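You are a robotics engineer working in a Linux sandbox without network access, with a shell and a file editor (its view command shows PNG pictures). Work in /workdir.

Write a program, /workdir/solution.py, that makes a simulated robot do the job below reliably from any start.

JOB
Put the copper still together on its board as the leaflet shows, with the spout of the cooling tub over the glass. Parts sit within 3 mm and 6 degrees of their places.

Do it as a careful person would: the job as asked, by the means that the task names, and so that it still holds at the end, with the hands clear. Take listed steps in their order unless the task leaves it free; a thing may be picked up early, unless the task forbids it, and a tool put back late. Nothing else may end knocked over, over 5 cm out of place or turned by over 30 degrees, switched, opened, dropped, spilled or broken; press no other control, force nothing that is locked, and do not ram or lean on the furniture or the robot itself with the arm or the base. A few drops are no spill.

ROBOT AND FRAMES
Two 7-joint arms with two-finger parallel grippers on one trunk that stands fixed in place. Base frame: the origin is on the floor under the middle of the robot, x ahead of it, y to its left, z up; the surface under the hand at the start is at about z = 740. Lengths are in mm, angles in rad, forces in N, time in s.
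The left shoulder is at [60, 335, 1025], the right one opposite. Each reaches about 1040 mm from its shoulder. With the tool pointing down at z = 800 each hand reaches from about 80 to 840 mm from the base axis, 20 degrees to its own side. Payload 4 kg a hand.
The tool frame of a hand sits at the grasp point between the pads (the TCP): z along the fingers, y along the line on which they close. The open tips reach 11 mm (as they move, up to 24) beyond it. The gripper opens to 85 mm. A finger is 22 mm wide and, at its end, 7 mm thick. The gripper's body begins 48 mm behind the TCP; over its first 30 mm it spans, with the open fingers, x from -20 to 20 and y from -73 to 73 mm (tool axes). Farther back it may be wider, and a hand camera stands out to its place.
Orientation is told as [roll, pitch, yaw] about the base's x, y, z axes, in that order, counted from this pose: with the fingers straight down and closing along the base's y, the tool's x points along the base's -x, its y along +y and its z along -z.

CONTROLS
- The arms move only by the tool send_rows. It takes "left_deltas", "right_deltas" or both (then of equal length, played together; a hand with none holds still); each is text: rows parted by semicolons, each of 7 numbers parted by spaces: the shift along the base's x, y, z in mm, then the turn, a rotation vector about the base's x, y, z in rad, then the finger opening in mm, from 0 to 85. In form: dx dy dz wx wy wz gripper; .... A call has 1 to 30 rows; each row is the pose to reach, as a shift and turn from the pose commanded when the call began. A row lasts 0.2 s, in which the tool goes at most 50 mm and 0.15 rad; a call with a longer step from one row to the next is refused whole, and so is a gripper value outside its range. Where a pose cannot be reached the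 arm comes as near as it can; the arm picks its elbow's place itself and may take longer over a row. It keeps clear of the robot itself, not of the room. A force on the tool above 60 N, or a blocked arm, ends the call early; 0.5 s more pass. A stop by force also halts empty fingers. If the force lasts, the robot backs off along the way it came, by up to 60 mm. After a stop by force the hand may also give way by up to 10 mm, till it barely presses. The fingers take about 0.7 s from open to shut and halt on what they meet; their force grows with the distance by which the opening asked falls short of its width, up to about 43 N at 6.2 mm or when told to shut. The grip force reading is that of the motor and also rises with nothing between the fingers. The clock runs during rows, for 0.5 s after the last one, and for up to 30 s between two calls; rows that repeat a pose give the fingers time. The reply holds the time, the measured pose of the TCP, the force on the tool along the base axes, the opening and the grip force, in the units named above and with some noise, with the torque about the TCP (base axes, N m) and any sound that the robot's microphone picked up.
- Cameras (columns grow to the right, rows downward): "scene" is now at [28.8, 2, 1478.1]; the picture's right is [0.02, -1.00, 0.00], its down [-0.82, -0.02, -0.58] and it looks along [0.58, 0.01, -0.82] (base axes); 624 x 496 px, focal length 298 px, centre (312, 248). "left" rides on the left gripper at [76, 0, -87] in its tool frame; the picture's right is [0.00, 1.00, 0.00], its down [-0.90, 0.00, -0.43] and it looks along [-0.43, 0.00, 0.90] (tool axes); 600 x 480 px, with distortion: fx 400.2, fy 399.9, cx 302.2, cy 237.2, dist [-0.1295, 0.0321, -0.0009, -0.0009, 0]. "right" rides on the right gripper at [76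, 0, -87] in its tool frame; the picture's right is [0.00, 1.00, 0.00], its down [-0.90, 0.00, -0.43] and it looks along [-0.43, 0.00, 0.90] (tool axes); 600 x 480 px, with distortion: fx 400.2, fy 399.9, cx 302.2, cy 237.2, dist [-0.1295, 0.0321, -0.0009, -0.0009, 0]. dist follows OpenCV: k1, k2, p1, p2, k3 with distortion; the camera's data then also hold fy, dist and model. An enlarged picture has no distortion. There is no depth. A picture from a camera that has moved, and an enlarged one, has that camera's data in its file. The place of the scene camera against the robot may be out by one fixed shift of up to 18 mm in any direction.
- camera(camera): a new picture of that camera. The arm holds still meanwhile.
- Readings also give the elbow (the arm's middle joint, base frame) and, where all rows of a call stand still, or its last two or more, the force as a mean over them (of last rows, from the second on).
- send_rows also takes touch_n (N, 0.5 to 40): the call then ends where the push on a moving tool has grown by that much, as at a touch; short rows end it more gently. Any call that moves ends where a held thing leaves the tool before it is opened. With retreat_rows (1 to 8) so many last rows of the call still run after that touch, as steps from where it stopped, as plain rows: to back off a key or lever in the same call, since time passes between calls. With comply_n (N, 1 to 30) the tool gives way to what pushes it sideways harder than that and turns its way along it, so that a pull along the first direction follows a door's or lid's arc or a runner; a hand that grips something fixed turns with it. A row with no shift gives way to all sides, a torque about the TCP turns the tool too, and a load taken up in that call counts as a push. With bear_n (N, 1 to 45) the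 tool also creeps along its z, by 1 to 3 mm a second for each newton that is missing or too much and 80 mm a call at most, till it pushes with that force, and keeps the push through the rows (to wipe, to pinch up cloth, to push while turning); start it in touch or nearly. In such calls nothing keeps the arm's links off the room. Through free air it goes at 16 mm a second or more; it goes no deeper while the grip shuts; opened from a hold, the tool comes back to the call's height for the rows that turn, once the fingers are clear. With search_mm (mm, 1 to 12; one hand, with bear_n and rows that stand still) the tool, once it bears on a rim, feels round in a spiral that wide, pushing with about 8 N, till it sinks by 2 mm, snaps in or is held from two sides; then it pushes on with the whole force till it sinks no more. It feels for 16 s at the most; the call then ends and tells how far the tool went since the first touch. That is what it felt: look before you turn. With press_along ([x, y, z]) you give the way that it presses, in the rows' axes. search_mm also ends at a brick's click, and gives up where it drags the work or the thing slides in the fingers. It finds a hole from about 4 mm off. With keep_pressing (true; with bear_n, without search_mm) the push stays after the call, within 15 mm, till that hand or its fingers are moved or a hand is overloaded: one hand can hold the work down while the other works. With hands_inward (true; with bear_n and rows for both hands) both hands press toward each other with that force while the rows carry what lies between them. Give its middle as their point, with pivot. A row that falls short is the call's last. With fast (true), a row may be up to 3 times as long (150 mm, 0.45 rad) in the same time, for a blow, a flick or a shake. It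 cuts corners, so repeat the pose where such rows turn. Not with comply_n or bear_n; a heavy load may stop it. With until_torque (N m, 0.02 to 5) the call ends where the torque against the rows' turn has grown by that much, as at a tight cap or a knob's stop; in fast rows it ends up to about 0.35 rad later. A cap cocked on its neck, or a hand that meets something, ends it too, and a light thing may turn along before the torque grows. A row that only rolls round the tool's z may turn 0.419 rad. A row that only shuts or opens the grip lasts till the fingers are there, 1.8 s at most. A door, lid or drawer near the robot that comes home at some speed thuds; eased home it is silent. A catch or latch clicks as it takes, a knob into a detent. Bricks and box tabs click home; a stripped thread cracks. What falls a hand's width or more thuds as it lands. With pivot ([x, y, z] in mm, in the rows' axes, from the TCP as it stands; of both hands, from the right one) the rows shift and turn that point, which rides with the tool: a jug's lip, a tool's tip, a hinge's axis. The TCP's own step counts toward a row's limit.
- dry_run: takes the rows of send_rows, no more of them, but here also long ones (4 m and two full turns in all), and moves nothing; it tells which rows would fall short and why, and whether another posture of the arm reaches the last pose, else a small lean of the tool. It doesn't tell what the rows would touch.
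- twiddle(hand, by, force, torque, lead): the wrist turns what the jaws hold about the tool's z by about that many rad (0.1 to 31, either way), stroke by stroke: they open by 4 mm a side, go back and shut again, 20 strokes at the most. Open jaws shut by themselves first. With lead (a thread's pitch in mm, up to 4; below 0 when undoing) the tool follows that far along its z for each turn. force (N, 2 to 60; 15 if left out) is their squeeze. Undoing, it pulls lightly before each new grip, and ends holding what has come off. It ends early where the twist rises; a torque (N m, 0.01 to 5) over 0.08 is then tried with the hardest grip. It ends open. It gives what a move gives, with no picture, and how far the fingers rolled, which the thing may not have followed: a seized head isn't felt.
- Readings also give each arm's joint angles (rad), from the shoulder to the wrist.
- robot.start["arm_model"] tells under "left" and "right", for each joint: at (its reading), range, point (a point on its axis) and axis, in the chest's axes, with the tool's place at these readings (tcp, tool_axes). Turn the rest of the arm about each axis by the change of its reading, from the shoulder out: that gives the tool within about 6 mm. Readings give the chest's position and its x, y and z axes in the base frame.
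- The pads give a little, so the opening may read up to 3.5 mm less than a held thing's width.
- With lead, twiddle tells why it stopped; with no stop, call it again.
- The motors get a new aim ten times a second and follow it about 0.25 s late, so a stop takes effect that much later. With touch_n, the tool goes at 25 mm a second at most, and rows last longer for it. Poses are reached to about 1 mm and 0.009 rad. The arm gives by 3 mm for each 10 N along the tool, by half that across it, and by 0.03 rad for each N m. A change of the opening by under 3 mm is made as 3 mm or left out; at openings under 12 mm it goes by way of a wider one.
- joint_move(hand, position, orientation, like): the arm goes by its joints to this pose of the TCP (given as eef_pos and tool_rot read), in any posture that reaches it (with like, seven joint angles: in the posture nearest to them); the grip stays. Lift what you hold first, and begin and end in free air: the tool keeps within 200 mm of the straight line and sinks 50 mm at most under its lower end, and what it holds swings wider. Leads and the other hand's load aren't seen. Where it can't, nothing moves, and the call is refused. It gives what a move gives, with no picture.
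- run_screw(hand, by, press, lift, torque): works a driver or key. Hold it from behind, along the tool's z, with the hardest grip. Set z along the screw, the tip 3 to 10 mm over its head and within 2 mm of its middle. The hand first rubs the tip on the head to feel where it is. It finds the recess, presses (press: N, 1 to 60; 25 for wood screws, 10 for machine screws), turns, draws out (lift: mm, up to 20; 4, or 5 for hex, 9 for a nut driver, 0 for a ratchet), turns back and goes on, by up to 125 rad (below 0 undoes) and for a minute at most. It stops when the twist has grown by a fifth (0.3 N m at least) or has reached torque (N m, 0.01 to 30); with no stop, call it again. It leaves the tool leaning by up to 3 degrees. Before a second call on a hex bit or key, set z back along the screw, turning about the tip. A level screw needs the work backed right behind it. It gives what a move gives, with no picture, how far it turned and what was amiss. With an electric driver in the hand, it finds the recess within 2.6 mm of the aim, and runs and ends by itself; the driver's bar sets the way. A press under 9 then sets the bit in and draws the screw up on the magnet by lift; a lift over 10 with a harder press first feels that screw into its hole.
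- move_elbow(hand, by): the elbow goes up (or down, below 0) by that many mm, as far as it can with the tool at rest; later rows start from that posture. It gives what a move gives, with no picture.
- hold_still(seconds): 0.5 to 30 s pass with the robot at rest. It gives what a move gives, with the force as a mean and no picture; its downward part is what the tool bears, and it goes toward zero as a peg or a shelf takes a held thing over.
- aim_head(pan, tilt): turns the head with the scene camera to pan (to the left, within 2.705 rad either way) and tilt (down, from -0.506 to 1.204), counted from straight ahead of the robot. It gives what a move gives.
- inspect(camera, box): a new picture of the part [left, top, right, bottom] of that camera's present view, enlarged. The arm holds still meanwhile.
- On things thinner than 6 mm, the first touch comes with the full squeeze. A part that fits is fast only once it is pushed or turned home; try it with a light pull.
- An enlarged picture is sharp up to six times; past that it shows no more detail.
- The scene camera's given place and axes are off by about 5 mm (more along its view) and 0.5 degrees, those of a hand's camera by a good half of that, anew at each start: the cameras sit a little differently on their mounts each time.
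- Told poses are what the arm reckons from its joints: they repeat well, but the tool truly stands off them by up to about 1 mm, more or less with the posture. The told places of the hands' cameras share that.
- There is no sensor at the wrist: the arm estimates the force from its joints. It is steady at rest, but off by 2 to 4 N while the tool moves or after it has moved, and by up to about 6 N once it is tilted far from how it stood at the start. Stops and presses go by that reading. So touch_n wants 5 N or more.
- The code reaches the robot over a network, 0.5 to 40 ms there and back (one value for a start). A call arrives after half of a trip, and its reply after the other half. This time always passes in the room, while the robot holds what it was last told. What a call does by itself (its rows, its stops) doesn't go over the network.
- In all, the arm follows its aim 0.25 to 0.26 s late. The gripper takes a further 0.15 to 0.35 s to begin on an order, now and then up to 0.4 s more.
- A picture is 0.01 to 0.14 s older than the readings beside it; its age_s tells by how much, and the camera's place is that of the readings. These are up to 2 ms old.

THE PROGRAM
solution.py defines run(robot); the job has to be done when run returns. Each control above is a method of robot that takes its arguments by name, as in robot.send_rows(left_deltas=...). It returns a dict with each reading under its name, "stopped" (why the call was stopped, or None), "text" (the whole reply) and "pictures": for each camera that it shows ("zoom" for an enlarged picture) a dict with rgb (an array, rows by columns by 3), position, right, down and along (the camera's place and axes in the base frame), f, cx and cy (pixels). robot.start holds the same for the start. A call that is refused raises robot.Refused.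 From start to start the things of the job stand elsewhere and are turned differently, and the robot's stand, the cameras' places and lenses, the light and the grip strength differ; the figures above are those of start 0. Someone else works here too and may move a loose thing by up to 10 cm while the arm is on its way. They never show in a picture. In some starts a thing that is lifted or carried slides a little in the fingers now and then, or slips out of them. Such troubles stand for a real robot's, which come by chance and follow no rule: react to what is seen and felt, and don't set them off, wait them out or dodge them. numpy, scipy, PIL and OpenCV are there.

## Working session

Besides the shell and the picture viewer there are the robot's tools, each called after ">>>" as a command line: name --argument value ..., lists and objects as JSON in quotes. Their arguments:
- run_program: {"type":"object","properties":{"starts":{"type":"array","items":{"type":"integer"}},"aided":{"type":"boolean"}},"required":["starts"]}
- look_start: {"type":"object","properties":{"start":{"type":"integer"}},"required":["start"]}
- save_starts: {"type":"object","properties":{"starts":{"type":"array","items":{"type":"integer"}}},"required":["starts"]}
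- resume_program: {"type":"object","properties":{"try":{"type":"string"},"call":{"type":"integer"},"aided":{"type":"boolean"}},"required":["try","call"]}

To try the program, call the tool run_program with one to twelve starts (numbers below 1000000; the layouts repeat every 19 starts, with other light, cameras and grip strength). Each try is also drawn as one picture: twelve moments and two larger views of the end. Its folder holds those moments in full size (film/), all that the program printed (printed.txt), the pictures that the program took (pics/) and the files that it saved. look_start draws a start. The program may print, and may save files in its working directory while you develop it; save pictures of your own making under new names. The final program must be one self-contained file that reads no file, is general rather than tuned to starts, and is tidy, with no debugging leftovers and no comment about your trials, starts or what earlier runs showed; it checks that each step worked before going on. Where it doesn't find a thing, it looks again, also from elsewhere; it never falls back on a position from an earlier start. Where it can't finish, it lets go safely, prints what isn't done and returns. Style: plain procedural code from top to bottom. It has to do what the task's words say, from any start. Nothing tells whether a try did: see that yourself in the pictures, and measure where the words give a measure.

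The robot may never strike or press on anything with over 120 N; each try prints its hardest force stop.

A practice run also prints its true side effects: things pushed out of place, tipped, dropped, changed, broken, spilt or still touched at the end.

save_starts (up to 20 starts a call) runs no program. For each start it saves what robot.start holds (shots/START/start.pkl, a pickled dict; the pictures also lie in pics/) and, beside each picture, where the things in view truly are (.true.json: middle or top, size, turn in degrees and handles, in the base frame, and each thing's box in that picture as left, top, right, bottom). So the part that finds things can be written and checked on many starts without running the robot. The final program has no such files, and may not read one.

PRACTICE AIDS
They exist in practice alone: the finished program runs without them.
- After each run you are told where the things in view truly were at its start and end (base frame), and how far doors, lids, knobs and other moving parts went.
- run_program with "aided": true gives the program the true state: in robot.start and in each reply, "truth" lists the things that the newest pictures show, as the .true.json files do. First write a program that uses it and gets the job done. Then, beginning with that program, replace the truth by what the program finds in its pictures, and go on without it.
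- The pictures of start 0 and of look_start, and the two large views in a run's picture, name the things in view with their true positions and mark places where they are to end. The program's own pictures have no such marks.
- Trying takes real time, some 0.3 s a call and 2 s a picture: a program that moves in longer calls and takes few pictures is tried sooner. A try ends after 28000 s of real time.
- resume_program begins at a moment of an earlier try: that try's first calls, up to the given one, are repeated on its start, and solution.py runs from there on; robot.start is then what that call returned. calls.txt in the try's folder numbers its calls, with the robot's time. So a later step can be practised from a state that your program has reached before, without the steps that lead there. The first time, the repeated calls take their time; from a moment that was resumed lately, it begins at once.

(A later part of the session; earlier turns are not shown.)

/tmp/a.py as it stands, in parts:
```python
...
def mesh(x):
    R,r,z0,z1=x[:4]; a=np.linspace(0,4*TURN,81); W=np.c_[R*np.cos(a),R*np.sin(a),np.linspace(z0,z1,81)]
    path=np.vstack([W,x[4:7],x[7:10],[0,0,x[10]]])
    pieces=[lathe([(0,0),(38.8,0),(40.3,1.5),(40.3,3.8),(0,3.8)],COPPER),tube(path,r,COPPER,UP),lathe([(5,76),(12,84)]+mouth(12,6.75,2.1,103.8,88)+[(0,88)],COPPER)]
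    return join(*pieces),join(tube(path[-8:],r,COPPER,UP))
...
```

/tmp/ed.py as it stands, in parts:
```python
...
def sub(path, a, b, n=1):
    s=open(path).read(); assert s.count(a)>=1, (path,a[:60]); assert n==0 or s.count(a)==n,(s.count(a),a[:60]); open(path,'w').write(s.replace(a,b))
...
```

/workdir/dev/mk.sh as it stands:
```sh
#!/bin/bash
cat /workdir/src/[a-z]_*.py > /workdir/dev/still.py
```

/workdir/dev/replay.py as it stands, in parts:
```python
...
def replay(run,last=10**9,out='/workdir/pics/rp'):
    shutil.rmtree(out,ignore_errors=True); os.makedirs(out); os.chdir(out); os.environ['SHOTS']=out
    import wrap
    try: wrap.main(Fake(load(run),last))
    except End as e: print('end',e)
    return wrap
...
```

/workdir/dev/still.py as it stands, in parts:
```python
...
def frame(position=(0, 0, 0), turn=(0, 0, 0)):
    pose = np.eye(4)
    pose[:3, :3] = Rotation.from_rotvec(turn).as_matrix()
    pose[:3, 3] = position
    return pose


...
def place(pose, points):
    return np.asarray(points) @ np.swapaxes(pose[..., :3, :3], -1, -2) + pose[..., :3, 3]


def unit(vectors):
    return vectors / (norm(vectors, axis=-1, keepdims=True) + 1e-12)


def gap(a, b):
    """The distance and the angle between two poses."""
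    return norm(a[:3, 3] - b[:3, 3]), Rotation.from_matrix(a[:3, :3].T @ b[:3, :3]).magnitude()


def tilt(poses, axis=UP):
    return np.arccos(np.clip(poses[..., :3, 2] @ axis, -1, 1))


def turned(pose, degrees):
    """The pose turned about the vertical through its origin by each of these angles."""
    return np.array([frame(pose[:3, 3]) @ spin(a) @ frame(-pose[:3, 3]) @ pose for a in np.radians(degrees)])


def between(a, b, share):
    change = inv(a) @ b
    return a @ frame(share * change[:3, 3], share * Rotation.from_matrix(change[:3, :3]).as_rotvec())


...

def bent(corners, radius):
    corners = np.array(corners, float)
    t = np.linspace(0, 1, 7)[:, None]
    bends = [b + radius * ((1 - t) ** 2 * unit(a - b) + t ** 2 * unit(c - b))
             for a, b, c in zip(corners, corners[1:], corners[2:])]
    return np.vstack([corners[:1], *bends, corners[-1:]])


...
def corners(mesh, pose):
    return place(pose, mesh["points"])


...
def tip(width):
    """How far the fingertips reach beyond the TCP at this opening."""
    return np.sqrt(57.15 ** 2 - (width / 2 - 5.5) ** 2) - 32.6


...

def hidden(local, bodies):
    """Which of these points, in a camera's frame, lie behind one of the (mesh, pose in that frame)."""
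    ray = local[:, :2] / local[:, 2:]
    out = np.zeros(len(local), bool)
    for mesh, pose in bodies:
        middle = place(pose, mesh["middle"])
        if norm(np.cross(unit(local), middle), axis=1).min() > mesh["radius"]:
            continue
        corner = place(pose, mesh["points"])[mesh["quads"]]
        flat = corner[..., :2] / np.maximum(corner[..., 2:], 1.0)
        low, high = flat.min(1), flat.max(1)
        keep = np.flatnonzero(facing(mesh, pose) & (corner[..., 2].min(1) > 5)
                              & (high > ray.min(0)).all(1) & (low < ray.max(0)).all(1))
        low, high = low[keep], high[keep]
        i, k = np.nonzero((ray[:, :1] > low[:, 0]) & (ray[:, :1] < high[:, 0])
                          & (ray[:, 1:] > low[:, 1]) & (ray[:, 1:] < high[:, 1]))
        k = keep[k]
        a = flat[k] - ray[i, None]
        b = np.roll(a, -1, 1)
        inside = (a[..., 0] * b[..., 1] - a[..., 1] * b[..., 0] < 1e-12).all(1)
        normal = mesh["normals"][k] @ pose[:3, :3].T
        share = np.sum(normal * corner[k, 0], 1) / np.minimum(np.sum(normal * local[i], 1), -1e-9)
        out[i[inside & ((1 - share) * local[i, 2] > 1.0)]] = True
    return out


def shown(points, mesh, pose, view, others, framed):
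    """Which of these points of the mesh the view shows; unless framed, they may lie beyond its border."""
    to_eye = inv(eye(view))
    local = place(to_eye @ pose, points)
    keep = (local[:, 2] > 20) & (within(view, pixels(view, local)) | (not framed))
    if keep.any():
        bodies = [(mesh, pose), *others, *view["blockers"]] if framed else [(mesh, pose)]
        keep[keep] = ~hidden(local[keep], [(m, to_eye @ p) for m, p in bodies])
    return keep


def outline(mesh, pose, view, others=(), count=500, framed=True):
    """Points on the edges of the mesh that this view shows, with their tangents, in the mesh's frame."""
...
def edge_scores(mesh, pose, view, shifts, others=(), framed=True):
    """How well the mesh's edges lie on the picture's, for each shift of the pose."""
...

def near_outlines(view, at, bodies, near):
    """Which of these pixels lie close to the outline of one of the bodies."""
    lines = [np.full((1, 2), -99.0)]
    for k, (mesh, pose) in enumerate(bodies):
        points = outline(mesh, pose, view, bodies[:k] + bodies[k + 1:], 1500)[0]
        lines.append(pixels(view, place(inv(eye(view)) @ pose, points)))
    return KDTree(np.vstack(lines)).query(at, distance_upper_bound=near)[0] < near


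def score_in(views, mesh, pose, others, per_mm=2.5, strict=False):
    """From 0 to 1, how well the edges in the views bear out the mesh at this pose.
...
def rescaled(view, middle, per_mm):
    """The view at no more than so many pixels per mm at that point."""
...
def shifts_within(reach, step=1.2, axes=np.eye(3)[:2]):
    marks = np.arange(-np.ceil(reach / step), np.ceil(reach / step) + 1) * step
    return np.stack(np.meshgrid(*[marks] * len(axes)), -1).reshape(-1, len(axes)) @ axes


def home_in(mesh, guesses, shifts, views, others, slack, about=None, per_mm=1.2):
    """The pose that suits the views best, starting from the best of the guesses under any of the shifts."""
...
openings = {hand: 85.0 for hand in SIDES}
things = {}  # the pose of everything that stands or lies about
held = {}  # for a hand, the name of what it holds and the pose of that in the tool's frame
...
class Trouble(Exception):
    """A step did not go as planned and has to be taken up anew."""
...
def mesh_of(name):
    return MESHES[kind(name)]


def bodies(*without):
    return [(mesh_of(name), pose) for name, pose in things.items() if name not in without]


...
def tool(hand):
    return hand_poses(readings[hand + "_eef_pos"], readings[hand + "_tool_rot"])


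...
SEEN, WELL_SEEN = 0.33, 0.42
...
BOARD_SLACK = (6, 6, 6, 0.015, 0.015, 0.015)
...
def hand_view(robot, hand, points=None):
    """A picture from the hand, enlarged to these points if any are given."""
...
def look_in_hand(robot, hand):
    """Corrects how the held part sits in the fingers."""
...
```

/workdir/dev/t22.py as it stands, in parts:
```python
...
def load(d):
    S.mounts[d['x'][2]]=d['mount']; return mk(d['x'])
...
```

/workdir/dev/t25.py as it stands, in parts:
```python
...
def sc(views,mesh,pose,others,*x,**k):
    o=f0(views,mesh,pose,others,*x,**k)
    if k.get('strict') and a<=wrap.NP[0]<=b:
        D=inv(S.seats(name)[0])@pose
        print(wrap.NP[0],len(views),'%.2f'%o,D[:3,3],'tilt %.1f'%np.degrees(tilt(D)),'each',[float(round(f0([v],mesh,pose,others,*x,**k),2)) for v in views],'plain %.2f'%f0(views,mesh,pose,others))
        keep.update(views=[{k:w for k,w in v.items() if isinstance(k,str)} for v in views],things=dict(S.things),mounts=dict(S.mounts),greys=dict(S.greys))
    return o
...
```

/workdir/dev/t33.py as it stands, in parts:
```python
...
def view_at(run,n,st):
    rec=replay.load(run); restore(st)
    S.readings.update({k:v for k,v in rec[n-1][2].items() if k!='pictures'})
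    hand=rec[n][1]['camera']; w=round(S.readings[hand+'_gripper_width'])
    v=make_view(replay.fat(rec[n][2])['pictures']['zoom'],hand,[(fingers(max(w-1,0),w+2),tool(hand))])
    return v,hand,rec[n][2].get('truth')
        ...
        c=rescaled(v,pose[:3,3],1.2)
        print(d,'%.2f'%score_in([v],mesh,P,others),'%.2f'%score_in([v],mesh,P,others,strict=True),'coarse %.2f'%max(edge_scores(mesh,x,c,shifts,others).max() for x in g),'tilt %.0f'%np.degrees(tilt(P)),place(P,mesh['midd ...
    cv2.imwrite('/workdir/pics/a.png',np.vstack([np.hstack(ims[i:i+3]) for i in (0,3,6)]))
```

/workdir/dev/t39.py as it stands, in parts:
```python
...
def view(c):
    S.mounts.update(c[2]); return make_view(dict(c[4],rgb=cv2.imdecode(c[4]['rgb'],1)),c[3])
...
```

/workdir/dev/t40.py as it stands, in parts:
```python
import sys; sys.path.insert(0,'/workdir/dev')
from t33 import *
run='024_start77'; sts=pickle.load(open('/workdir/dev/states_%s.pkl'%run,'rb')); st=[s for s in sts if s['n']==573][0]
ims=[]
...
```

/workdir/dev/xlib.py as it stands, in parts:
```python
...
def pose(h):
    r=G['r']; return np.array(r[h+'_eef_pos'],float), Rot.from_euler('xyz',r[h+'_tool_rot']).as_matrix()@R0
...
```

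```bash
cd /workdir && export OMP_NUM_THREADS=1 && cat > dev/t41.py <<'E'
import sys; sys.path.insert(0,'/workdir/dev')
from t33 import *
run='024_start77'; sts=pickle.load(open('/workdir/dev/states_%s.pkl'%run,'rb')); st=[s for s in sts if s['n']==573][0]
ims=[]
for n in (577,):
    v,hand,tr=view_at(run,n,st); name,hold=S.held[hand]; mesh=mesh_of(name); pose=tool(hand)@hold; others=bodies()
    t=[t for t in tr if 'coil' in t['name']][0]; print(t['centre'],t['tilt'],t['yaw'],place(pose,mesh['middle']))
    pads=tool(hand)@frame((0,0,tip(S.openings[hand])-8)); shifts=shifts_within(10,1.2,tool(hand)[:3,::2].T)
    for d in range(-9,10,3):
        g=[pads@frame(turn=(0,a,0))@inv(pads)@pose for a in np.radians([d])]
        for slack,ab in (((1,0.7,3,0.02,0.03,0.03),tool(hand)),((2,1.5,4,.06,.06,.06),pads)):
            P=home_in(mesh,g,shifts,[v],others,slack,ab)
            c=rescaled(v,pose[:3,3],1.2)
            print(d,'%.2f'%score_in([v],mesh,P,others),'%.2f'%score_in([v],mesh,P,others,strict=True),'coarse %.2f'%max(edge_scores(mesh,x,c,shifts,others).max() for x in g),'tilt %.1f'%np.degrees(tilt(P)),(place(P,mesh['middle'])-t['centre']).round(1))
E
python dev/t41.py; python dev/t40.py
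```

```text
[708.0, 113.0, 951.0] 2 89.0 [706.95 113.79 957.98]
-9 0.36 0.33 coarse 0.62 tilt 10.2 [-12.2   3.7  -2.8]
-9 0.41 0.38 coarse 0.62 tilt 10.5 [-11.9   3.3  -1.7]
-6 0.38 0.35 coarse 0.54 tilt 5.2 [-7.9  2.5 -2.7]
-6 0.38 0.34 coarse 0.54 tilt 5.2 [-8.3  2.3 -3.3]
-3 0.41 0.37 coarse 0.59 tilt 2.7 [-5.   2.4 -1.6]
-3 0.41 0.38 coarse 0.59 tilt 2.8 [-5.   2.3 -1.6]
0 0.53 0.45 coarse 0.50 tilt 1.9 [0.6 0.4 1.7]
0 0.57 0.50 coarse 0.50 tilt 2.2 [0.4 0.4 0.9]
3 0.56 0.49 coarse 0.54 tilt 2.2 [0.4 0.4 0.8]
3 0.57 0.50 coarse 0.54 tilt 2.2 [0.4 0.4 0.8]
6 0.37 0.33 coarse 0.49 tilt 6.9 [ 3.7 -0.9  1. ]
6 0.33 0.29 coarse 0.49 tilt 7.0 [ 3.3 -1.2  0.4]
9 0.31 0.26 coarse 0.50 tilt 9.0 [ 2.6 -0.1 -3.5]
9 0.32 0.27 coarse 0.50 tilt 7.5 [ 3.2 -0.1 -1. ]
[559.0, -102.0, 812.0] 0 86.0 [ 559.39 -101.8   812.59]
['0.62/0', '0.62/0']
[708.0, 113.0, 951.0] 2 89.0 [706.95 113.79 957.98]
['0.25/0', '0.41/3', '0.41/10', '0.33/7', '0.22/22', '0.26/19', '0.31/39', '0.25/29', '0.34/48', '0.23/50', '0.38/58', '0.19/54', '0.28/67', '0.19/65', '0.21/90', '0.15/76']
```

```bash
cd /workdir && export OMP_NUM_THREADS=1 && cat dev/replay.py | head -60; cat dev/t31.py | head -30; ls runs 2>/dev/null | tail -20; ls; df -h /workdir | tail -1
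```

```text
"""replay.py RUN [LAST]: replays the recorded replies; overlays go to /workdir/pics/rp"""
import sys,os,pickle,glob,shutil,cv2
def load(run):
    run=glob.glob('/workdir/runs/%s*'%run)[0]
    f=open(run+'/rec.pkl','rb'); rec=pickle.load(f)
    if isinstance(rec,tuple):
        rec=[rec]
        try:
            while True: rec.append(pickle.load(f))
        except (EOFError,pickle.UnpicklingError): pass
    return rec
def fat(o):
    o=dict(o); o['pictures']={k:dict(p,rgb=cv2.imdecode(p['rgb'],1)) for k,p in o['pictures'].items()}; return o
class End(BaseException): pass
class Fake:
    Refused=type('Refused',(Exception,),{})
    def __init__(s,rec,last=10**9): s.rec=rec; s.start=fat(rec[0][2]); s.n=0; s.last=last
    def __getattr__(s,k):
        def f(**kw):
            s.n+=1
            if s.n>=len(s.rec) or s.n>s.last or s.rec[s.n][0]!=k: raise End('at %d: %s'%(s.n,k))
            return fat(s.rec[s.n][2])
        return f
def replay(run,last=10**9,out='/workdir/pics/rp'):
    shutil.rmtree(out,ignore_errors=True); os.makedirs(out); os.chdir(out); os.environ['SHOTS']=out
    import wrap
    try: wrap.main(Fake(load(run),last))
    except End as e: print('end',e)
    return wrap
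if __name__=='__main__': replay(sys.argv[1],int(sys.argv[2]) if len(sys.argv)>2 else 10**9)
"""offline: random fallen parts, ideal execution. t31.py N [parts]"""
import sys; sys.path.insert(0,'/workdir/dev')
import pickle,copy,time,collections
from dl import *
def restore(st):
    for k in ('things','missing','held','aims','openings','readings','table','mounts','lenses'):
        getattr(S,k).clear(); getattr(S,k).update(copy.deepcopy(st[k]))
    S.built[:]=st['built']
def settle(mesh,P):
    com=mesh['spots'].mean(0); pts=mesh['points']-com; up=P[2,:3].copy(); up0=up.copy()
    h=lambda u:-(pts@u.T).min(0)
    for _ in range(400):
        a=unit(np.cross(up,[0.3,0.5,0.81])); b=np.cross(up,a); t=np.linspace(0,TURN,24,endpoint=False)[:,None]
        c=unit(up+0.03*(np.cos(t)*a+np.sin(t)*b)); k=h(c).argmin()
        if h(c)[k]>h(up[None])[0]-0.02: break
        up=c[k]
    if up[2]>0.997: up=UP
    ang=np.arccos(np.clip(up@up0,-1,1))
    return lying(mesh,P@frame(turn=unit(np.cross(up,up0))*ang)),ang
def at_rest():
    for h in SIDES: S.aims[h]=rest_pose(h); S.readings[h+'_eef_pos']=rest_pose(h)[:3,3]; S.readings[h+'_tool_rot']=[0,0,3.4*SIDES[h]]; S.readings[h+'_joint angles']=REST_JOINTS; S.openings[h]=85
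def scene(st,name,rng):
    restore(st); at_rest(); S.held.clear()
    for n in SEATS:
        if n==name: break
        S.things[n]=seats(n)[0]; S.built.append(n)
    m=mesh_of(name); a=S.things.pop(name)[:3,3]; b=seats(name)[0][:3,3]; hm=height_maps([2])[0]
    while True:
        P,_=settle(m,frame(turn=Rotation.random(random_state=rng).as_rotvec()))
        if tilt(P)<0.05 and rng.random()<0.85: continue
021_start60
021_start61
021_start62
021_start63
021_start64
021_start65
022_start66
022_start67
022_start68
022_start69
022_start70
022_start71
023_start72
023_start73
023_start74
023_start75
023_start76
023_start77
024_start72
024_start77
dev
log.txt
mont.py
old
pics
runs
shots
solution.py
src
start0
/dev/vda        252G  7.7G   74G  10% /
```

```bash
cd /workdir && cat dev/hooks.py; cat dev/wrap.py; cat dev/solution_dev.py; cat dev/mode_off.py; cat dev/brief.sh
```

```text
import numpy as np,os,json,time,resource
from numpy.linalg import inv,norm
def install(W):
    S=W.S; log=W.log; r=W.r; last={'views':[]}
    def N(): return '#%d'%W.NP[0]
    def sc(o,vs,m,*a,**k):
        last['s']=o
        if k.get('strict'): last.setdefault('strict',[]).append(round(float(o),2))
        if last.get('marks') is not None: last['marks'].append(o)
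    W.hook('score_in',sc)
    def truth(n,P):
        c=[t for t in W.TRUTH.get('last',[]) if W.KIND.get(t['name'],t['name'])==S.kind(n)]
        if not c: return None
        p=S.corners(S.mesh_of(n),P); mid=(p.min(0)+p.max(0))/2
        t=min(c,key=lambda t:norm(mid-t['centre']))
        if abs(t['tilt'])<3: return W.err(n,P)
        return 'TILT %s/%.0f mid'%(t['tilt'],np.degrees(S.tilt(P))),r(S.place(P,S.mesh_of(n)['middle'])-t['centre'])
    def tr(o,n,v,*a,**k):
        log(N(),'track',n,v['camera'],o,'%.2f'%last['s'],W.pz(S.things[n]),truth(n,S.things[n])); W.shot(v,'track '+n,[(S.mesh_of(n),S.things[n])])
    W.hook('track',tr)
    def se(o,m,att,sp,st,v,*a,**k):
        last['q']=o[0][0] if o else 0
        if k.get('loose'):
            log(N(),'fallen',v['camera'],[(round(float(s),2),r(P[:3,3],0),round(np.degrees(S.tilt(P)))) for s,P in o[:3]],'%.0fs'%(time.process_time()-last.get('t',0)))
            W.shot(v,'fallen',[(m,P) for s,P in o[:1]])
    W.hook('search',se)
    W.hook('resting_spots',lambda *a,**k:last.update(t=time.process_time()))
    W.hook('search_upright',lambda o,n,v,*a,**k:log(N(),'seek',n,v['camera'],o is not None,'%.2f'%last['q'],W.pz(o) if o is not None else ''))
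    W.hook('calibrate',lambda o,*a:log('mounts',{k:W.pz(m) for k,m in S.mounts.items()},'board',W.pz(S.things['board'])))
    def pa(o,*a):
        log('  #%d pause'%W.NP[0],*[(S.readings[h+'_eef_pos'],S.readings[h+'_gripper_width'],S.readings[h+'_wrist_force']) for h in S.SIDES if abs(S.readings[h+'_eef_pos'][1])<690])
    W.hook('pause',pa)
    def hv(o,*a,**k):
        last['v']=o
        if last.get('ex') is not None: last['ex'].append(o)
    W.hook('hand_view',hv)
    def around(name,before,after):
        f=getattr(S,name)
        def g(*a,**k):
            st=before(*a,**k); out='EXC'
            try: out=f(*a,**k); return out
            finally: after(out,st,*a,**k)
        setattr(S,name,g)
    def ex(o,st,robot,n,*a):
        P=S.things.get(n); vs=last.pop('ex')
        log(N(),'examine',n,o,len(vs),'views',last.pop('strict',[]),*([W.pz(P),truth(n,P),'off',W.pz(inv(S.seats(n)[0])@P) if S.in_place(n,6) else ''] if P is not None else []))
        for k,v in enumerate(vs): W.shot(v,'examine%d %s'%(k,n),[(S.mesh_of(n),P)] if P is not None else [])
    around('examine',lambda *a:last.update(ex=[],strict=[]),ex)
    def mk(o,st,n,vs):
        s=np.array(last.pop('marks'))
        if len(s):
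            d=np.arange(len(s)); b=s.argmax(); log('   mark',n,o,'%.2f/%.2f'%(s[b],s[np.abs((d-b+len(s)/2)%len(s)-len(s)/2)>12].max()),truth(n,S.things[n]))
    around('read_mark',lambda *a:last.update(marks=[]),mk)
    def pl(o,t0,n,doubt,*a,**k):
        if o=='EXC': return
        hand,width,grip,goal,depth=o; T=S.things[n]@grip if n in S.things else S.tool(hand); G=goal@grip; a,b=S.posture(hand,T),S.posture(hand,G)
        log(N(),'PLAN',n,doubt,hand,width,'depth',depth,'tipz %.1f'%S.place(grip,(0,0,S.tip(width)))[2],'lean',r([S.tilt(T,-S.UP),S.tilt(G,-S.UP)],2),'span/bend/roll/twist',[r([a[j],b[j]],1 if j>2 else 0) for j in (2,3,4,5)],W.pz(goal) if not depth else '','%.1fs'%(time.process_time()-t0))
    around('plan',lambda *a,**k:time.process_time(),pl)
    def lih(o,st,robot,hand):
        if hand not in S.held: return
        n,P=S.held[hand]; d=P@inv(st); P=S.tool(hand)@P
        log(N(),'inhand',n,'%.2f'%last['s'],'change',W.pz(d),truth(n,P)); W.shot(last['v'],'inhand '+n,[(S.mesh_of(n),P)])
    around('look_in_hand',lambda robot,hand:S.held[hand][1],lih)
    def ts(o,b,v,*a):
        log(N(),'still','%.2f'%last['s'],'change',W.pz(inv(b)@S.things['board']),W.err('board',S.things['board']))
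        W.shot(v,'still',[(S.mesh_of(n),S.things[n]) for n in ['board']+S.built]+[(S.mesh_of(n),S.tool(h)@p) for h,(n,p) in S.held.items()])
    around('track_still',lambda *a:S.things['board'],ts)
    def rv(o,st,*a): log(N(),'review',o,r(last.pop('marks'),2))
    around('review',lambda *a:last.update(marks=[]),rv)
    W.hook('put_in',lambda o,robot,n,*a:log(N(),'PUT',n))
    W.hook('ease',lambda o,robot,h:log(N(),'EASE',h,W.pz(S.aims[h])))
    def pr(*a):
        log(N(),'PRINT',*a)
    S.print=pr
    W.hook('survey',lambda *a:log('rss',resource.getrusage(0).ru_maxrss//1000))
    def verdict(*a):
        T=W.TRUTH; out=[]
        if 'board' not in T: return
        B=W.tp(T['board'])[1]; bad=[]
        for n in S.SEATS:
            c=T.get('tripods',[]) if S.kind(n)=='tripod' else [T[n]] if n in T else []
            if not c: bad.append(n); continue
            Q=B@S.frame(S.SEATS[n][0]); t=min(c,key=lambda t:norm(W.tp(t)[1][:3,3]-Q[:3,3])); D=inv(Q)@W.tp(t)[1]
            yaw=np.degrees(np.arctan2(D[1,0],D[0,0])); e=min([abs((yaw-a+180)%360-180) for a in S.SEATS[n][1]] or [0])
            out.append('%s %.1f/%.0f'%(n[:4],norm(D[:3,3]),max(e,t['tilt'])))
            if norm(D[:3,3])>3 or max(e,t['tilt'])>6: bad.append(n)
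        msg='VERDICT %s %s rss %d t %.0f'%('BAD '+str(bad) if bad else 'ok',' '.join(out),resource.getrusage(0).ru_maxrss//1000,S.readings['time']); log(msg); print(msg[:80])
    W.hook('run',verdict)
    if os.path.exists('/workdir/dev/mode.py'):
        import mode; mode.install(W,around)
import sys,time,pickle,functools,traceback
import numpy as np
from dl import *
LOG=open('log.txt','w',buffering=1); TRUTH={}; REC=[]; NP=[0]
def log(*a): print(*a,file=LOG)
def r(x,n=1): return np.round(np.asarray(x,float),n).tolist()
class Proxy:
    def __init__(s,robot):
        s.r=robot; s.start=robot.start; s.Refused=robot.Refused; s.n=0; s.see(robot.start); s.f=open('/dev/null' if SHOTS[0] else 'rec.pkl','wb'); pickle.dump(('start',{},s.slim(robot.start)),s.f)
    def slim(s,o):
        o=dict(o); o['pictures']={k:dict(p,rgb=cv2.imencode('.png',np.asarray(p['rgb']))[1]) for k,p in (o.get('pictures') or {}).items()}; return o
    def see(s,o):
        for t in o.get('truth') or []:
            if t['name']=='iron tripod': continue
            TRUTH[KIND.get(t['name'],t['name'])]=t
        if o.get('truth'): TRUTH['last']=o['truth']
        c=[t for t in o.get('truth') or [] if t['name']=='iron tripod']
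        if len(c)==2: TRUTH['tripods']=c
    def __getattr__(s,k):
        def f(**kw):
            o=getattr(s.r,k)(**kw); s.n+=1; s.see(o); pickle.dump((k,kw,s.slim(o)),s.f); s.f.flush(); NP[0]=s.n
            if k=='send_rows':
                h='left' if 'left_deltas' in kw else 'right'; rows=kw[h+'_deltas'].split(';')
                log('  #%d %s %d rows %s %s-> %s %s w%.1f F%s %s'%(s.n,h[0],len(rows),r(rows[-1].split()[:3]),{a:b for a,b in kw.items() if 'deltas' not in a} or '',o[h+'_eef_pos'],r(o[h+'_tool_rot'],2),o[h+'_gripper_width'],r(o[h+'_wrist_force'],0),o['stopped'] or ''),*[l for l in o['text'].split('\n') if 'reach' in l or 'sound' in l or 'heard' in l])
            elif k=='dry_run' and 'every row' not in o['text']: log('  #%d dry'%s.n,o['text'][:300])
            return o
        return f
def err(name,P):
    c=[tp(t) for t in TRUTH.get('last',[]) if KIND.get(t['name'],t['name'])==name.rstrip(' 12')]
    if not c: return None
    Q=min((q for _,q in c),key=lambda q:norm(q[:2,3]-P[:2,3])); return r(P[:3,3]-Q[:3,3]),r(np.degrees(np.arctan2(*(Q[:3,:3].T@P[:3,:3])[1::-1,0])),0)
def pz(P): return r(P[:3,3]),r(Rotation.from_matrix(P[:3,:3]).as_euler('xyz',degrees=True))
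import os
SHOTS=[os.environ.get('SHOTS')]
def shot(v,label,items):
    if not SHOTS[0]: return
    im=draw(v,items); cv2.putText(im,'#%d %s'%(NP[0],label),(4,16),0,0.55,(255,255,0),2)
    cv2.imwrite('%s/%04d_%s.png'%(SHOTS[0],NP[0],label.replace(' ','_')),im[...,::-1])
def hook(name,after):
    f=getattr(S,name)
    @functools.wraps(f)
    def g(*a,**k):
        out=f(*a,**k); after(out,*a,**k); return out
    setattr(S,name,g)
def main(robot,fn=None):
    t0=time.time(); p=Proxy(robot)
    import hooks; hooks.install(sys.modules[__name__])
    try: (fn or S.run)(p)
    except Exception: log(traceback.format_exc()); print(traceback.format_exc()[-150:])
    finally: log('real %.0f s'%(time.time()-t0))
import sys; sys.path.insert(0,'/workdir/dev')
def run(robot):
    import wrap; wrap.main(robot)
"""practice only: makes parts fall"""
import json,numpy as np
def install(W,around):
    S=W.S; cfg=json.load(open('/workdir/dev/mode.json')); st={}
    if cfg.get('only') and W.SHOTS[0] is None and False: return
    f0=S.send
    def send(robot,hand,rows,**o):
        if not st:
            rng=st['rng']=np.random.default_rng(int(abs(sum(robot.start['left_eef_pos']))*10)+cfg.get('seed',0))
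            names=cfg.get('parts') or list(S.SEATS)
            st['todo']=set(rng.choice(names,min(cfg['count'],len(names)),replace=False)); W.log('DROPS',*st['todo'])
        if hand in S.held and S.held[hand][0] in st['todo'] and len(rows)>5 and not o:
            rng=st['rng']; name=S.held[hand][0]; st['todo'].discard(name)
            k=int(rng.integers(1,max(2,len(rows)*cfg.get('far',1))))
            rows=rows[:k+3]
            if cfg.get('tilt'):
                a=rng.uniform(0,2*np.pi); P=S.raised(S.aims[hand],50); P=S.frame(P[:3,3])@S.frame(turn=cfg['tilt']*np.array([np.cos(a),np.sin(a),0]))@S.frame(-P[:3,3])@P
                S.rise(robot,hand,50); S.follow(robot,hand,P,30); rows=np.array([S.aims[hand]]*4); k=0
            t=S.rows_text(S.aims[hand],rows,0).split(';')
            t=[x if j<k-1 else ' '.join(x.split()[:6]+[str(min(85,S.openings[hand]+30))]) for j,x in enumerate(t)]
            rep=dict(robot.send_rows(**{hand+'_deltas':';'.join(t)})); rep['stopped']='left the tool'
            W.log('#%d DROP'%W.NP[0],name,W.r(rep[hand+'_eef_pos'],0))
            S.take_in(rep)
        return f0(robot,hand,rows,**o)
    S.send=send
#!/bin/bash
# brief.sh RUN [from to]
grep -v "^  #" /workdir/runs/$1*/log.txt | grep -v "^   mark" | awk -F'[# ]' -v a=${2:-0} -v b=${3:-99999} '($2>=a && $2<=b) || !/^#/' | cut -c1-${4:-200}
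```

```bash
cd /workdir && export OMP_NUM_THREADS=1 && python - <<'E'
import sys; sys.path.insert(0,'dev')
from ed import *
between('src/e_steps.py','def look_in_hand','def draw_out','''def look_in_hand(robot, hand):
    """Corrects how the held part sits in the fingers: it may have stayed put, slid, or swung about the pads."""
    name, hold = held[hand]
    mesh, pose, others = mesh_of(name), tool(hand) @ hold, bodies()
    views = [hand_view(robot, hand, corners(mesh, pose))]
    shifts, pads = shifts_within(10, 1.2, tool(hand)[:3, ::2].T), tool(hand) @ frame((0, 0, tip(openings[hand]) - 8))
    firm = home_in(mesh, [pose], shifts_within(0), views, others, (0.3, 0.7, 0.15, 0.01, 0.002, 0.015), tool(hand))
    slid = home_in(mesh, [pose], shifts, views, others, (1, 0.7, 3, 0.02, 0.03, 0.03), tool(hand))
    options = [(1.12 * score_in(views, mesh, firm, others), firm), (score_in(views, mesh, slid, others), slid)]
    for swing in sorted(range(-84, 85, 12), key=abs):
        guesses = [pads @ frame(turn=(0, angle, 0)) @ inv(pads) @ pose for angle in np.radians(swing + np.r_[-6:7:3])]
        swung = home_in(mesh, guesses, shifts, views, others, (2, 1.5, 4, 0.06, 0.06, 0.06), pads)
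        options.append((0.85 * score_in(views, mesh, swung, others), swung))
        score, best = max(options, key=lambda option: option[0])
        if score > WELL_SEEN:
            break
    if score < 0.28:
        raise Trouble("the %s is not seen in the fingers" % name)
    held[hand] = name, inv(tool(hand)) @ best
    if np.greater(gap(held[hand][1], hold), (15, 0.15)).any():
        raise Trouble("the %s has turned in the fingers" % name)


''')
E
cat dev/ed.py; cp dev/still.py /tmp/still_before.py; dev/mk.sh; grep -n "def draw_out" dev/still.py; sed -n '/^def look_in_hand/,/^def take/p' dev/still.py | head -50
```

```text
import re
def sub(path, a, b, n=1):
    s=open(path).read(); assert s.count(a)>=1, (path,a[:60]); assert n==0 or s.count(a)==n,(s.count(a),a[:60]); open(path,'w').write(s.replace(a,b))
def between(path, a, b, new):
    s=open(path).read(); i=s.index(a); j=s.index(b,i) if b else len(s); open(path,'w').write(s[:i]+new+s[j:])
1569:def draw_out(robot, hand):
def look_in_hand(robot, hand):
    """Corrects how the held part sits in the fingers: it may have stayed put, slid, or swung about the pads."""
    name, hold = held[hand]
    mesh, pose, others = mesh_of(name), tool(hand) @ hold, bodies()
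    views = [hand_view(robot, hand, corners(mesh, pose))]
    shifts, pads = shifts_within(10, 1.2, tool(hand)[:3, ::2].T), tool(hand) @ frame((0, 0, tip(openings[hand]) - 8))
    firm = home_in(mesh, [pose], shifts_within(0), views, others, (0.3, 0.7, 0.15, 0.01, 0.002, 0.015), tool(hand))
    slid = home_in(mesh, [pose], shifts, views, others, (1, 0.7, 3, 0.02, 0.03, 0.03), tool(hand))
    options = [(1.12 * score_in(views, mesh, firm, others), firm), (score_in(views, mesh, slid, others), slid)]
    for swing in sorted(range(-84, 85, 12), key=abs):
        guesses = [pads @ frame(turn=(0, angle, 0)) @ inv(pads) @ pose for angle in np.radians(swing + np.r_[-6:7:3])]
        swung = home_in(mesh, guesses, shifts, views, others, (2, 1.5, 4, 0.06, 0.06, 0.06), pads)
        options.append((0.85 * score_in(views, mesh, swung, others), swung))
        score, best = max(options, key=lambda option: option[0])
        if score > WELL_SEEN:
            break
    if score < 0.28:
        raise Trouble("the %s is not seen in the fingers" % name)
    held[hand] = name, inv(tool(hand)) @ best
    if np.greater(gap(held[hand][1], hold), (15, 0.15)).any():
        raise Trouble("the %s has turned in the fingers" % name)


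def draw_out(robot, hand):
    """Slides a part that has just been gripped out from under whatever hangs over it."""
    name, hold = held[hand]
    points = corners(mesh_of(name), tool(hand) @ hold)
    roofs = np.vstack([place(pose, mesh["spots"][mesh["normals"][mesh["spot_quads"]] @ pose[2, :3] < -0.4])
                       for mesh, pose in bodies()])
    roofs = KDTree(roofs[roofs[:, 2] > points[:, 2].min() + 15, :2])
    for shift in sorted(shifts_within(60, 5), key=norm):
        if roofs.query((points + shift)[:, :2], distance_upper_bound=5)[0].min() > 2.5:
            if shift.any():
                follow(robot, hand, frame(shift + 4 * unit(shift) + UP) @ aims[hand], 4, touch_n=12)
            return


def take(robot, name, hand, width, grip):
```

```bash
cd /workdir && export OMP_NUM_THREADS=1 && cat > dev/t42.py <<'E'
"""perturbed priors on recorded in-hand views: old against new look_in_hand"""
import sys,re; sys.path.insert(0,'/workdir/dev')
from t33 import *
src=open('/tmp/still_before.py').read(); old=src[src.index('def look_in_hand'):src.index('def draw_out')].replace('def look_in_hand','def look_old')
exec(old,S.__dict__)
rng=np.random.default_rng(1); res=collections.defaultdict(list)
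for run in sys.argv[1:]:
    sts=pickle.load(open('/workdir/dev/states_%s.pkl'%run,'rb')); rec=replay.load(run); replay.load=lambda r,rec=rec,f=replay.load:rec
    for st in [s for s in sts if s['what']=='plan' and s['held']]:
        n0=st['n']; n1=next((k for k in range(n0+1,min(n0+14,len(rec))) if rec[k][0]=='inspect'),None)
        for n in (n0,n1):
            if n is None or rec[n][0]!='inspect': continue
            v,hand,tr=view_at(run,n,st); 
            if hand not in S.held or S.readings[hand+'_gripper_width']<S.openings[hand]/2: continue
            name,hold=S.held[hand]; S.hand_view=lambda *a:v
            try: S.look_in_hand(None,hand)
            except Trouble as t: print(run,n,name,'base',t); continue
            hold=S.held[hand][1]; pads=frame((0,0,tip(S.openings[hand])-8)); line=[]
            for k in range(2):
                sw=[0,rng.choice([-5,-3,3,5])][k]; P=frame((rng.uniform(-3,3),0,-rng.uniform(3,9)))@pads@frame(turn=(0,np.radians(sw),0))@inv(pads)@hold
                for lab,f in (('old',S.look_old),('new',S.look_in_hand)):
                    S.held[hand]=name,P
                    try: f(None,hand)
                    except Trouble: pass
                    d=S.held[hand][1]; e=norm(d[:3,3]-hold[:3,3]); a=np.degrees(np.arccos(min(1,d[:3,2]@hold[:3,2]))); res[lab,k].append(e<1.5 and a<2); line.append('%s %.1f/%.1f'%(lab,e,a))
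            if not all(r[-1] for r in res.values()): print(run,n,name,line,flush=True)
    import importlib; importlib.reload(replay)
print({k:(sum(v),len(v)) for k,v in res.items()})
E
(timeout 560 python dev/t42.py 022_start66 022_start67 > /tmp/a.txt 2>&1 & timeout 560 python dev/t42.py 022_start70 022_start71 > /tmp/b.txt 2>&1; wait); cat /tmp/a.txt /tmp/b.txt
```

```text
Traceback (most recent call last):
  File "/workdir/dev/t42.py", line 13, in <module>
    v,hand,tr=view_at(run,n,st);
              ~~~~~~~^^^^^^^^^^
  File "/workdir/dev/t33.py", line 8, in view_at
    hand=rec[n][1]['camera']; w=round(S.readings[hand+'_gripper_width'])
                                      ~~~~~~~~~~^^^^^^^^^^^^^^^^^^^^^^^
KeyError: 'scene_gripper_width'
Traceback (most recent call last):
  File "/workdir/dev/t42.py", line 13, in <module>
    v,hand,tr=view_at(run,n,st);
              ~~~~~~~^^^^^^^^^^
  File "/workdir/dev/t33.py", line 8, in view_at
    hand=rec[n][1]['camera']; w=round(S.readings[hand+'_gripper_width'])
                                      ~~~~~~~~~~^^^^^^^^^^^^^^^^^^^^^^^
KeyError: 'scene_gripper_width'
```

```bash
cd /workdir && export OMP_NUM_THREADS=1 && sed -i "s/if n is None or rec\[n\]\[0\]!='inspect': continue/if n is None or rec[n][0]!='inspect' or rec[n][1]['camera']=='scene': continue/" dev/t42.py
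(timeout 560 python dev/t42.py 022_start66 022_start67 > /tmp/a.txt 2>&1 & timeout 560 python dev/t42.py 022_start70 022_start71 > /tmp/b.txt 2>&1; wait); cat /tmp/a.txt /tmp/b.txt
```

```text
022_start66 475 coil ['old 0.9/0.3', 'new 0.9/0.3', 'old 0.8/0.2', 'new 1.7/0.7']
022_start66 566 neck ['old 3.2/1.3', 'new 3.2/1.3', 'old 5.8/2.0', 'new 2.7/1.0']
022_start66 571 neck ['old 1.3/1.2', 'new 1.3/1.2', 'old 1.7/0.7', 'new 0.5/0.8']
022_start66 607 thermometer ['old 3.0/0.8', 'new 2.5/0.3', 'old 2.7/0.5', 'new 2.7/0.5']
022_start67 390 glass base the glass is not seen in the fingers
022_start67 501 coil ['old 0.2/0.1', 'new 0.2/0.1', 'old 11.1/5.2', 'new 3.1/1.5']
022_start67 532 neck ['old 1.3/0.2', 'new 1.3/0.2', 'old 1.3/0.2', 'new 2.7/0.7']
{('old', 0): (np.int64(45), 47), ('new', 0): (np.int64(45), 47), ('old', 1): (np.int64(43), 47), ('new', 1): (np.int64(42), 47)}
022_start70 321 head ['old 0.2/0.1', 'new 0.2/0.1', 'old 2.5/1.0', 'new 2.5/1.0']
022_start70 352 glass ['old 2.0/3.1', 'new 1.6/0.7', 'old 1.8/0.8', 'new 1.8/0.8']
022_start70 413 glass base the glass has turned in the fingers
022_start70 432 glass ['old 1.1/0.8', 'new 1.1/0.8', 'old 1.1/0.8', 'new 0.8/3.1']
022_start70 557 neck ['old 0.5/0.2', 'new 0.5/0.2', 'old 0.5/0.2', 'new 1.5/0.7']
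022_start70 624 neck ['old 2.1/0.6', 'new 2.1/0.6', 'old 1.4/1.5', 'new 1.4/1.5']
022_start70 629 neck ['old 2.6/4.3', 'new 3.3/0.5', 'old 3.7/0.5', 'new 1.1/2.1']
022_start71 114 tripod 1 ['old 1.6/0.5', 'new 1.6/0.5', 'old 1.6/0.5', 'new 1.6/0.5']
022_start71 165 tripod 2 ['old 1.6/0.8', 'new 1.6/0.8', 'old 1.6/0.8', 'new 1.6/0.8']
022_start71 169 tripod 2 ['old 1.5/0.8', 'new 1.5/0.8', 'old 1.5/0.8', 'new 1.5/0.7']
022_start71 242 sieve ['old 1.6/0.7', 'new 1.6/0.7', 'old 2.0/1.0', 'new 2.0/1.0']
022_start71 364 glass ['old 5.4/0.0', 'new 0.4/0.1', 'old 0.5/0.1', 'new 0.5/0.1']
022_start71 423 glass base the glass is not seen in the fingers
022_start71 618 neck ['old 2.9/1.1', 'new 2.9/1.1', 'old 3.5/1.3', 'new 3.8/1.4']
022_start71 624 neck ['old 4.1/2.8', 'new 0.3/0.5', 'old 6.6/5.1', 'new 4.2/3.0']
022_start71 660 thermometer ['old 2.8/0.9', 'new 2.9/0.9', 'old 6.6/7.1', 'new 2.9/1.0']
{('old', 0): (np.int64(39), 50), ('new', 0): (np.int64(41), 50), ('old', 1): (np.int64(40), 50), ('new', 1): (np.int64(38), 50)}
```

```bash
cd /workdir && export OMP_NUM_THREADS=1 && awk 'length>120{print FILENAME":"FNR": "length": "$0}' src/*.py; cat > dev/lint.py <<'E'
import ast,sys,re
src=open('/workdir/dev/still.py').read(); tree=ast.parse(src)
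loads={}
for n in ast.walk(tree):
    if isinstance(n,ast.Name) and isinstance(n.ctx,ast.Load): loads[n.id]=loads.get(n.id,0)+1
top=set()
for n in tree.body:
    if isinstance(n,(ast.FunctionDef,ast.ClassDef)): top.add(n.name)
    elif isinstance(n,ast.Assign):
        top|={m.id for t in n.targets for m in ast.walk(t) if isinstance(m,ast.Name)}
    elif isinstance(n,(ast.Import,ast.ImportFrom)): top|={(a.asname or a.name) for a in n.names}
print('unused top',[t for t in top if t not in loads])
import builtins
for f in [n for n in tree.body if isinstance(n,ast.FunctionDef)]:
    st={n.id for n in ast.walk(f) if isinstance(n,ast.Name) and isinstance(n.ctx,ast.Store)}|{a.arg for n in ast.walk(f) if isinstance(n,ast.arguments) for a in n.args+[x for x in (n.vararg,n.kwarg) if x]}|{n.name for n in ast.walk(f) if isinstance(n,(ast.ExceptHandler,ast.FunctionDef)) and n.name and n is not f}
    ld={n.id for n in ast.walk(f) if isinstance(n,ast.Name) and isinstance(n.ctx,ast.Load)}
    if st-ld-{'_'}: print(f.name,'unused',st-ld-{'_'})
    if ld-st-top-set(dir(builtins)): print(f.name,'undefined',ld-st-top-set(dir(builtins)))
    if st&top: print(f.name,'shadows',st&top)
print(len(src.splitlines()),'lines; longest',max(map(len,src.splitlines())))
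E
python dev/lint.py
```

```text
src/c_motion.py:192: 121:     effort = np.maximum(norm(np.diff(poses[:, :3, 3], axis=0), axis=1), (turns[1:] * turns[:-1].inv()).magnitude() * 280)
src/d_looking.py:335: 121:     pose = home_in(board, turned(things["board"], (-3, -1.5, 0, 1.5, 3)), shifts, [view], others, BOARD_SLACK, None, 0.8)
unused top ['run']
bent shadows {'corners'}
hidden shadows {'bodies'}
shown shadows {'bodies'}
near_outlines shadows {'bodies'}
1750 lines; longest 121
```

```bash
cd /workdir && export OMP_NUM_THREADS=1 && python - <<'E'
import sys; sys.path.insert(0,'dev')
from ed import *
sub('src/c_motion.py','''    effort = np.maximum(norm(np.diff(poses[:, :3, 3], axis=0), axis=1), (turns[1:] * turns[:-1].inv()).magnitude() * 280)
    effort = np.r_[0, np.cumsum(effort / step + 1e-6)]
''','''    lengths, angles = norm(np.diff(poses[:, :3, 3], axis=0), axis=1), (turns[1:] * turns[:-1].inv()).magnitude()
    effort = np.r_[0, np.cumsum(np.maximum(lengths, 280 * angles) / step + 1e-6)]
''')
sub('src/d_looking.py','''    pose = home_in(board, turned(things["board"], (-3, -1.5, 0, 1.5, 3)), shifts, [view], others, BOARD_SLACK, None, 0.8)
''','''    guesses = turned(things["board"], (-3, -1.5, 0, 1.5, 3))
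    pose = home_in(board, guesses, shifts, [view], others, BOARD_SLACK, per_mm=0.8)
''')
sub('src/a_geometry.py','''def bent(corners, radius):
    corners = np.array(corners, float)
    t = np.linspace(0, 1, 7)[:, None]
    bends = [b + radius * ((1 - t) ** 2 * unit(a - b) + t ** 2 * unit(c - b))
             for a, b, c in zip(corners, corners[1:], corners[2:])]
    return np.vstack([corners[:1], *bends, corners[-1:]])
''','''def bent(path, radius):
    path = np.array(path, float)
    t = np.linspace(0, 1, 7)[:, None]
    bends = [b + radius * ((1 - t) ** 2 * unit(a - b) + t ** 2 * unit(c - b))
             for a, b, c in zip(path, path[1:], path[2:])]
    return np.vstack([path[:1], *bends, path[-1:]])
''')
sub('src/b_vision.py','def hidden(local, bodies):','def hidden(local, solids):')
sub('src/b_vision.py','''    for mesh, pose in bodies:
        middle = place(pose, mesh["middle"])''','''    for mesh, pose in solids:
        middle = place(pose, mesh["middle"])''')
sub('src/b_vision.py','''        bodies = [(mesh, pose), *others, *view["blockers"]] if framed else [(mesh, pose)]
        keep[keep] = ~hidden(local[keep], [(m, to_eye @ p) for m, p in bodies])''','''        solids = [(mesh, pose), *others, *view["blockers"]] if framed else [(mesh, pose)]
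        keep[keep] = ~hidden(local[keep], [(m, to_eye @ p) for m, p in solids])''')
sub('src/b_vision.py','''def near_outlines(view, at, bodies, near):
    """Which of these pixels lie close to the outline of one of the bodies."""
    lines = [np.full((1, 2), -99.0)]
    for k, (mesh, pose) in enumerate(bodies):
        points = outline(mesh, pose, view, bodies[:k] + bodies[k + 1:], 1500)[0]''','''def near_outlines(view, at, solids, near):
    """Which of these pixels lie close to the outline of one of the (mesh, pose)."""
    lines = [np.full((1, 2), -99.0)]
    for k, (mesh, pose) in enumerate(solids):
        points = outline(mesh, pose, view, solids[:k] + solids[k + 1:], 1500)[0]''')
E
dev/mk.sh; python dev/lint.py; cp dev/solution_dev.py solution.py; cp dev/still.py old/still6.py
```

```text
unused top ['run']
1751 lines; longest 120
```

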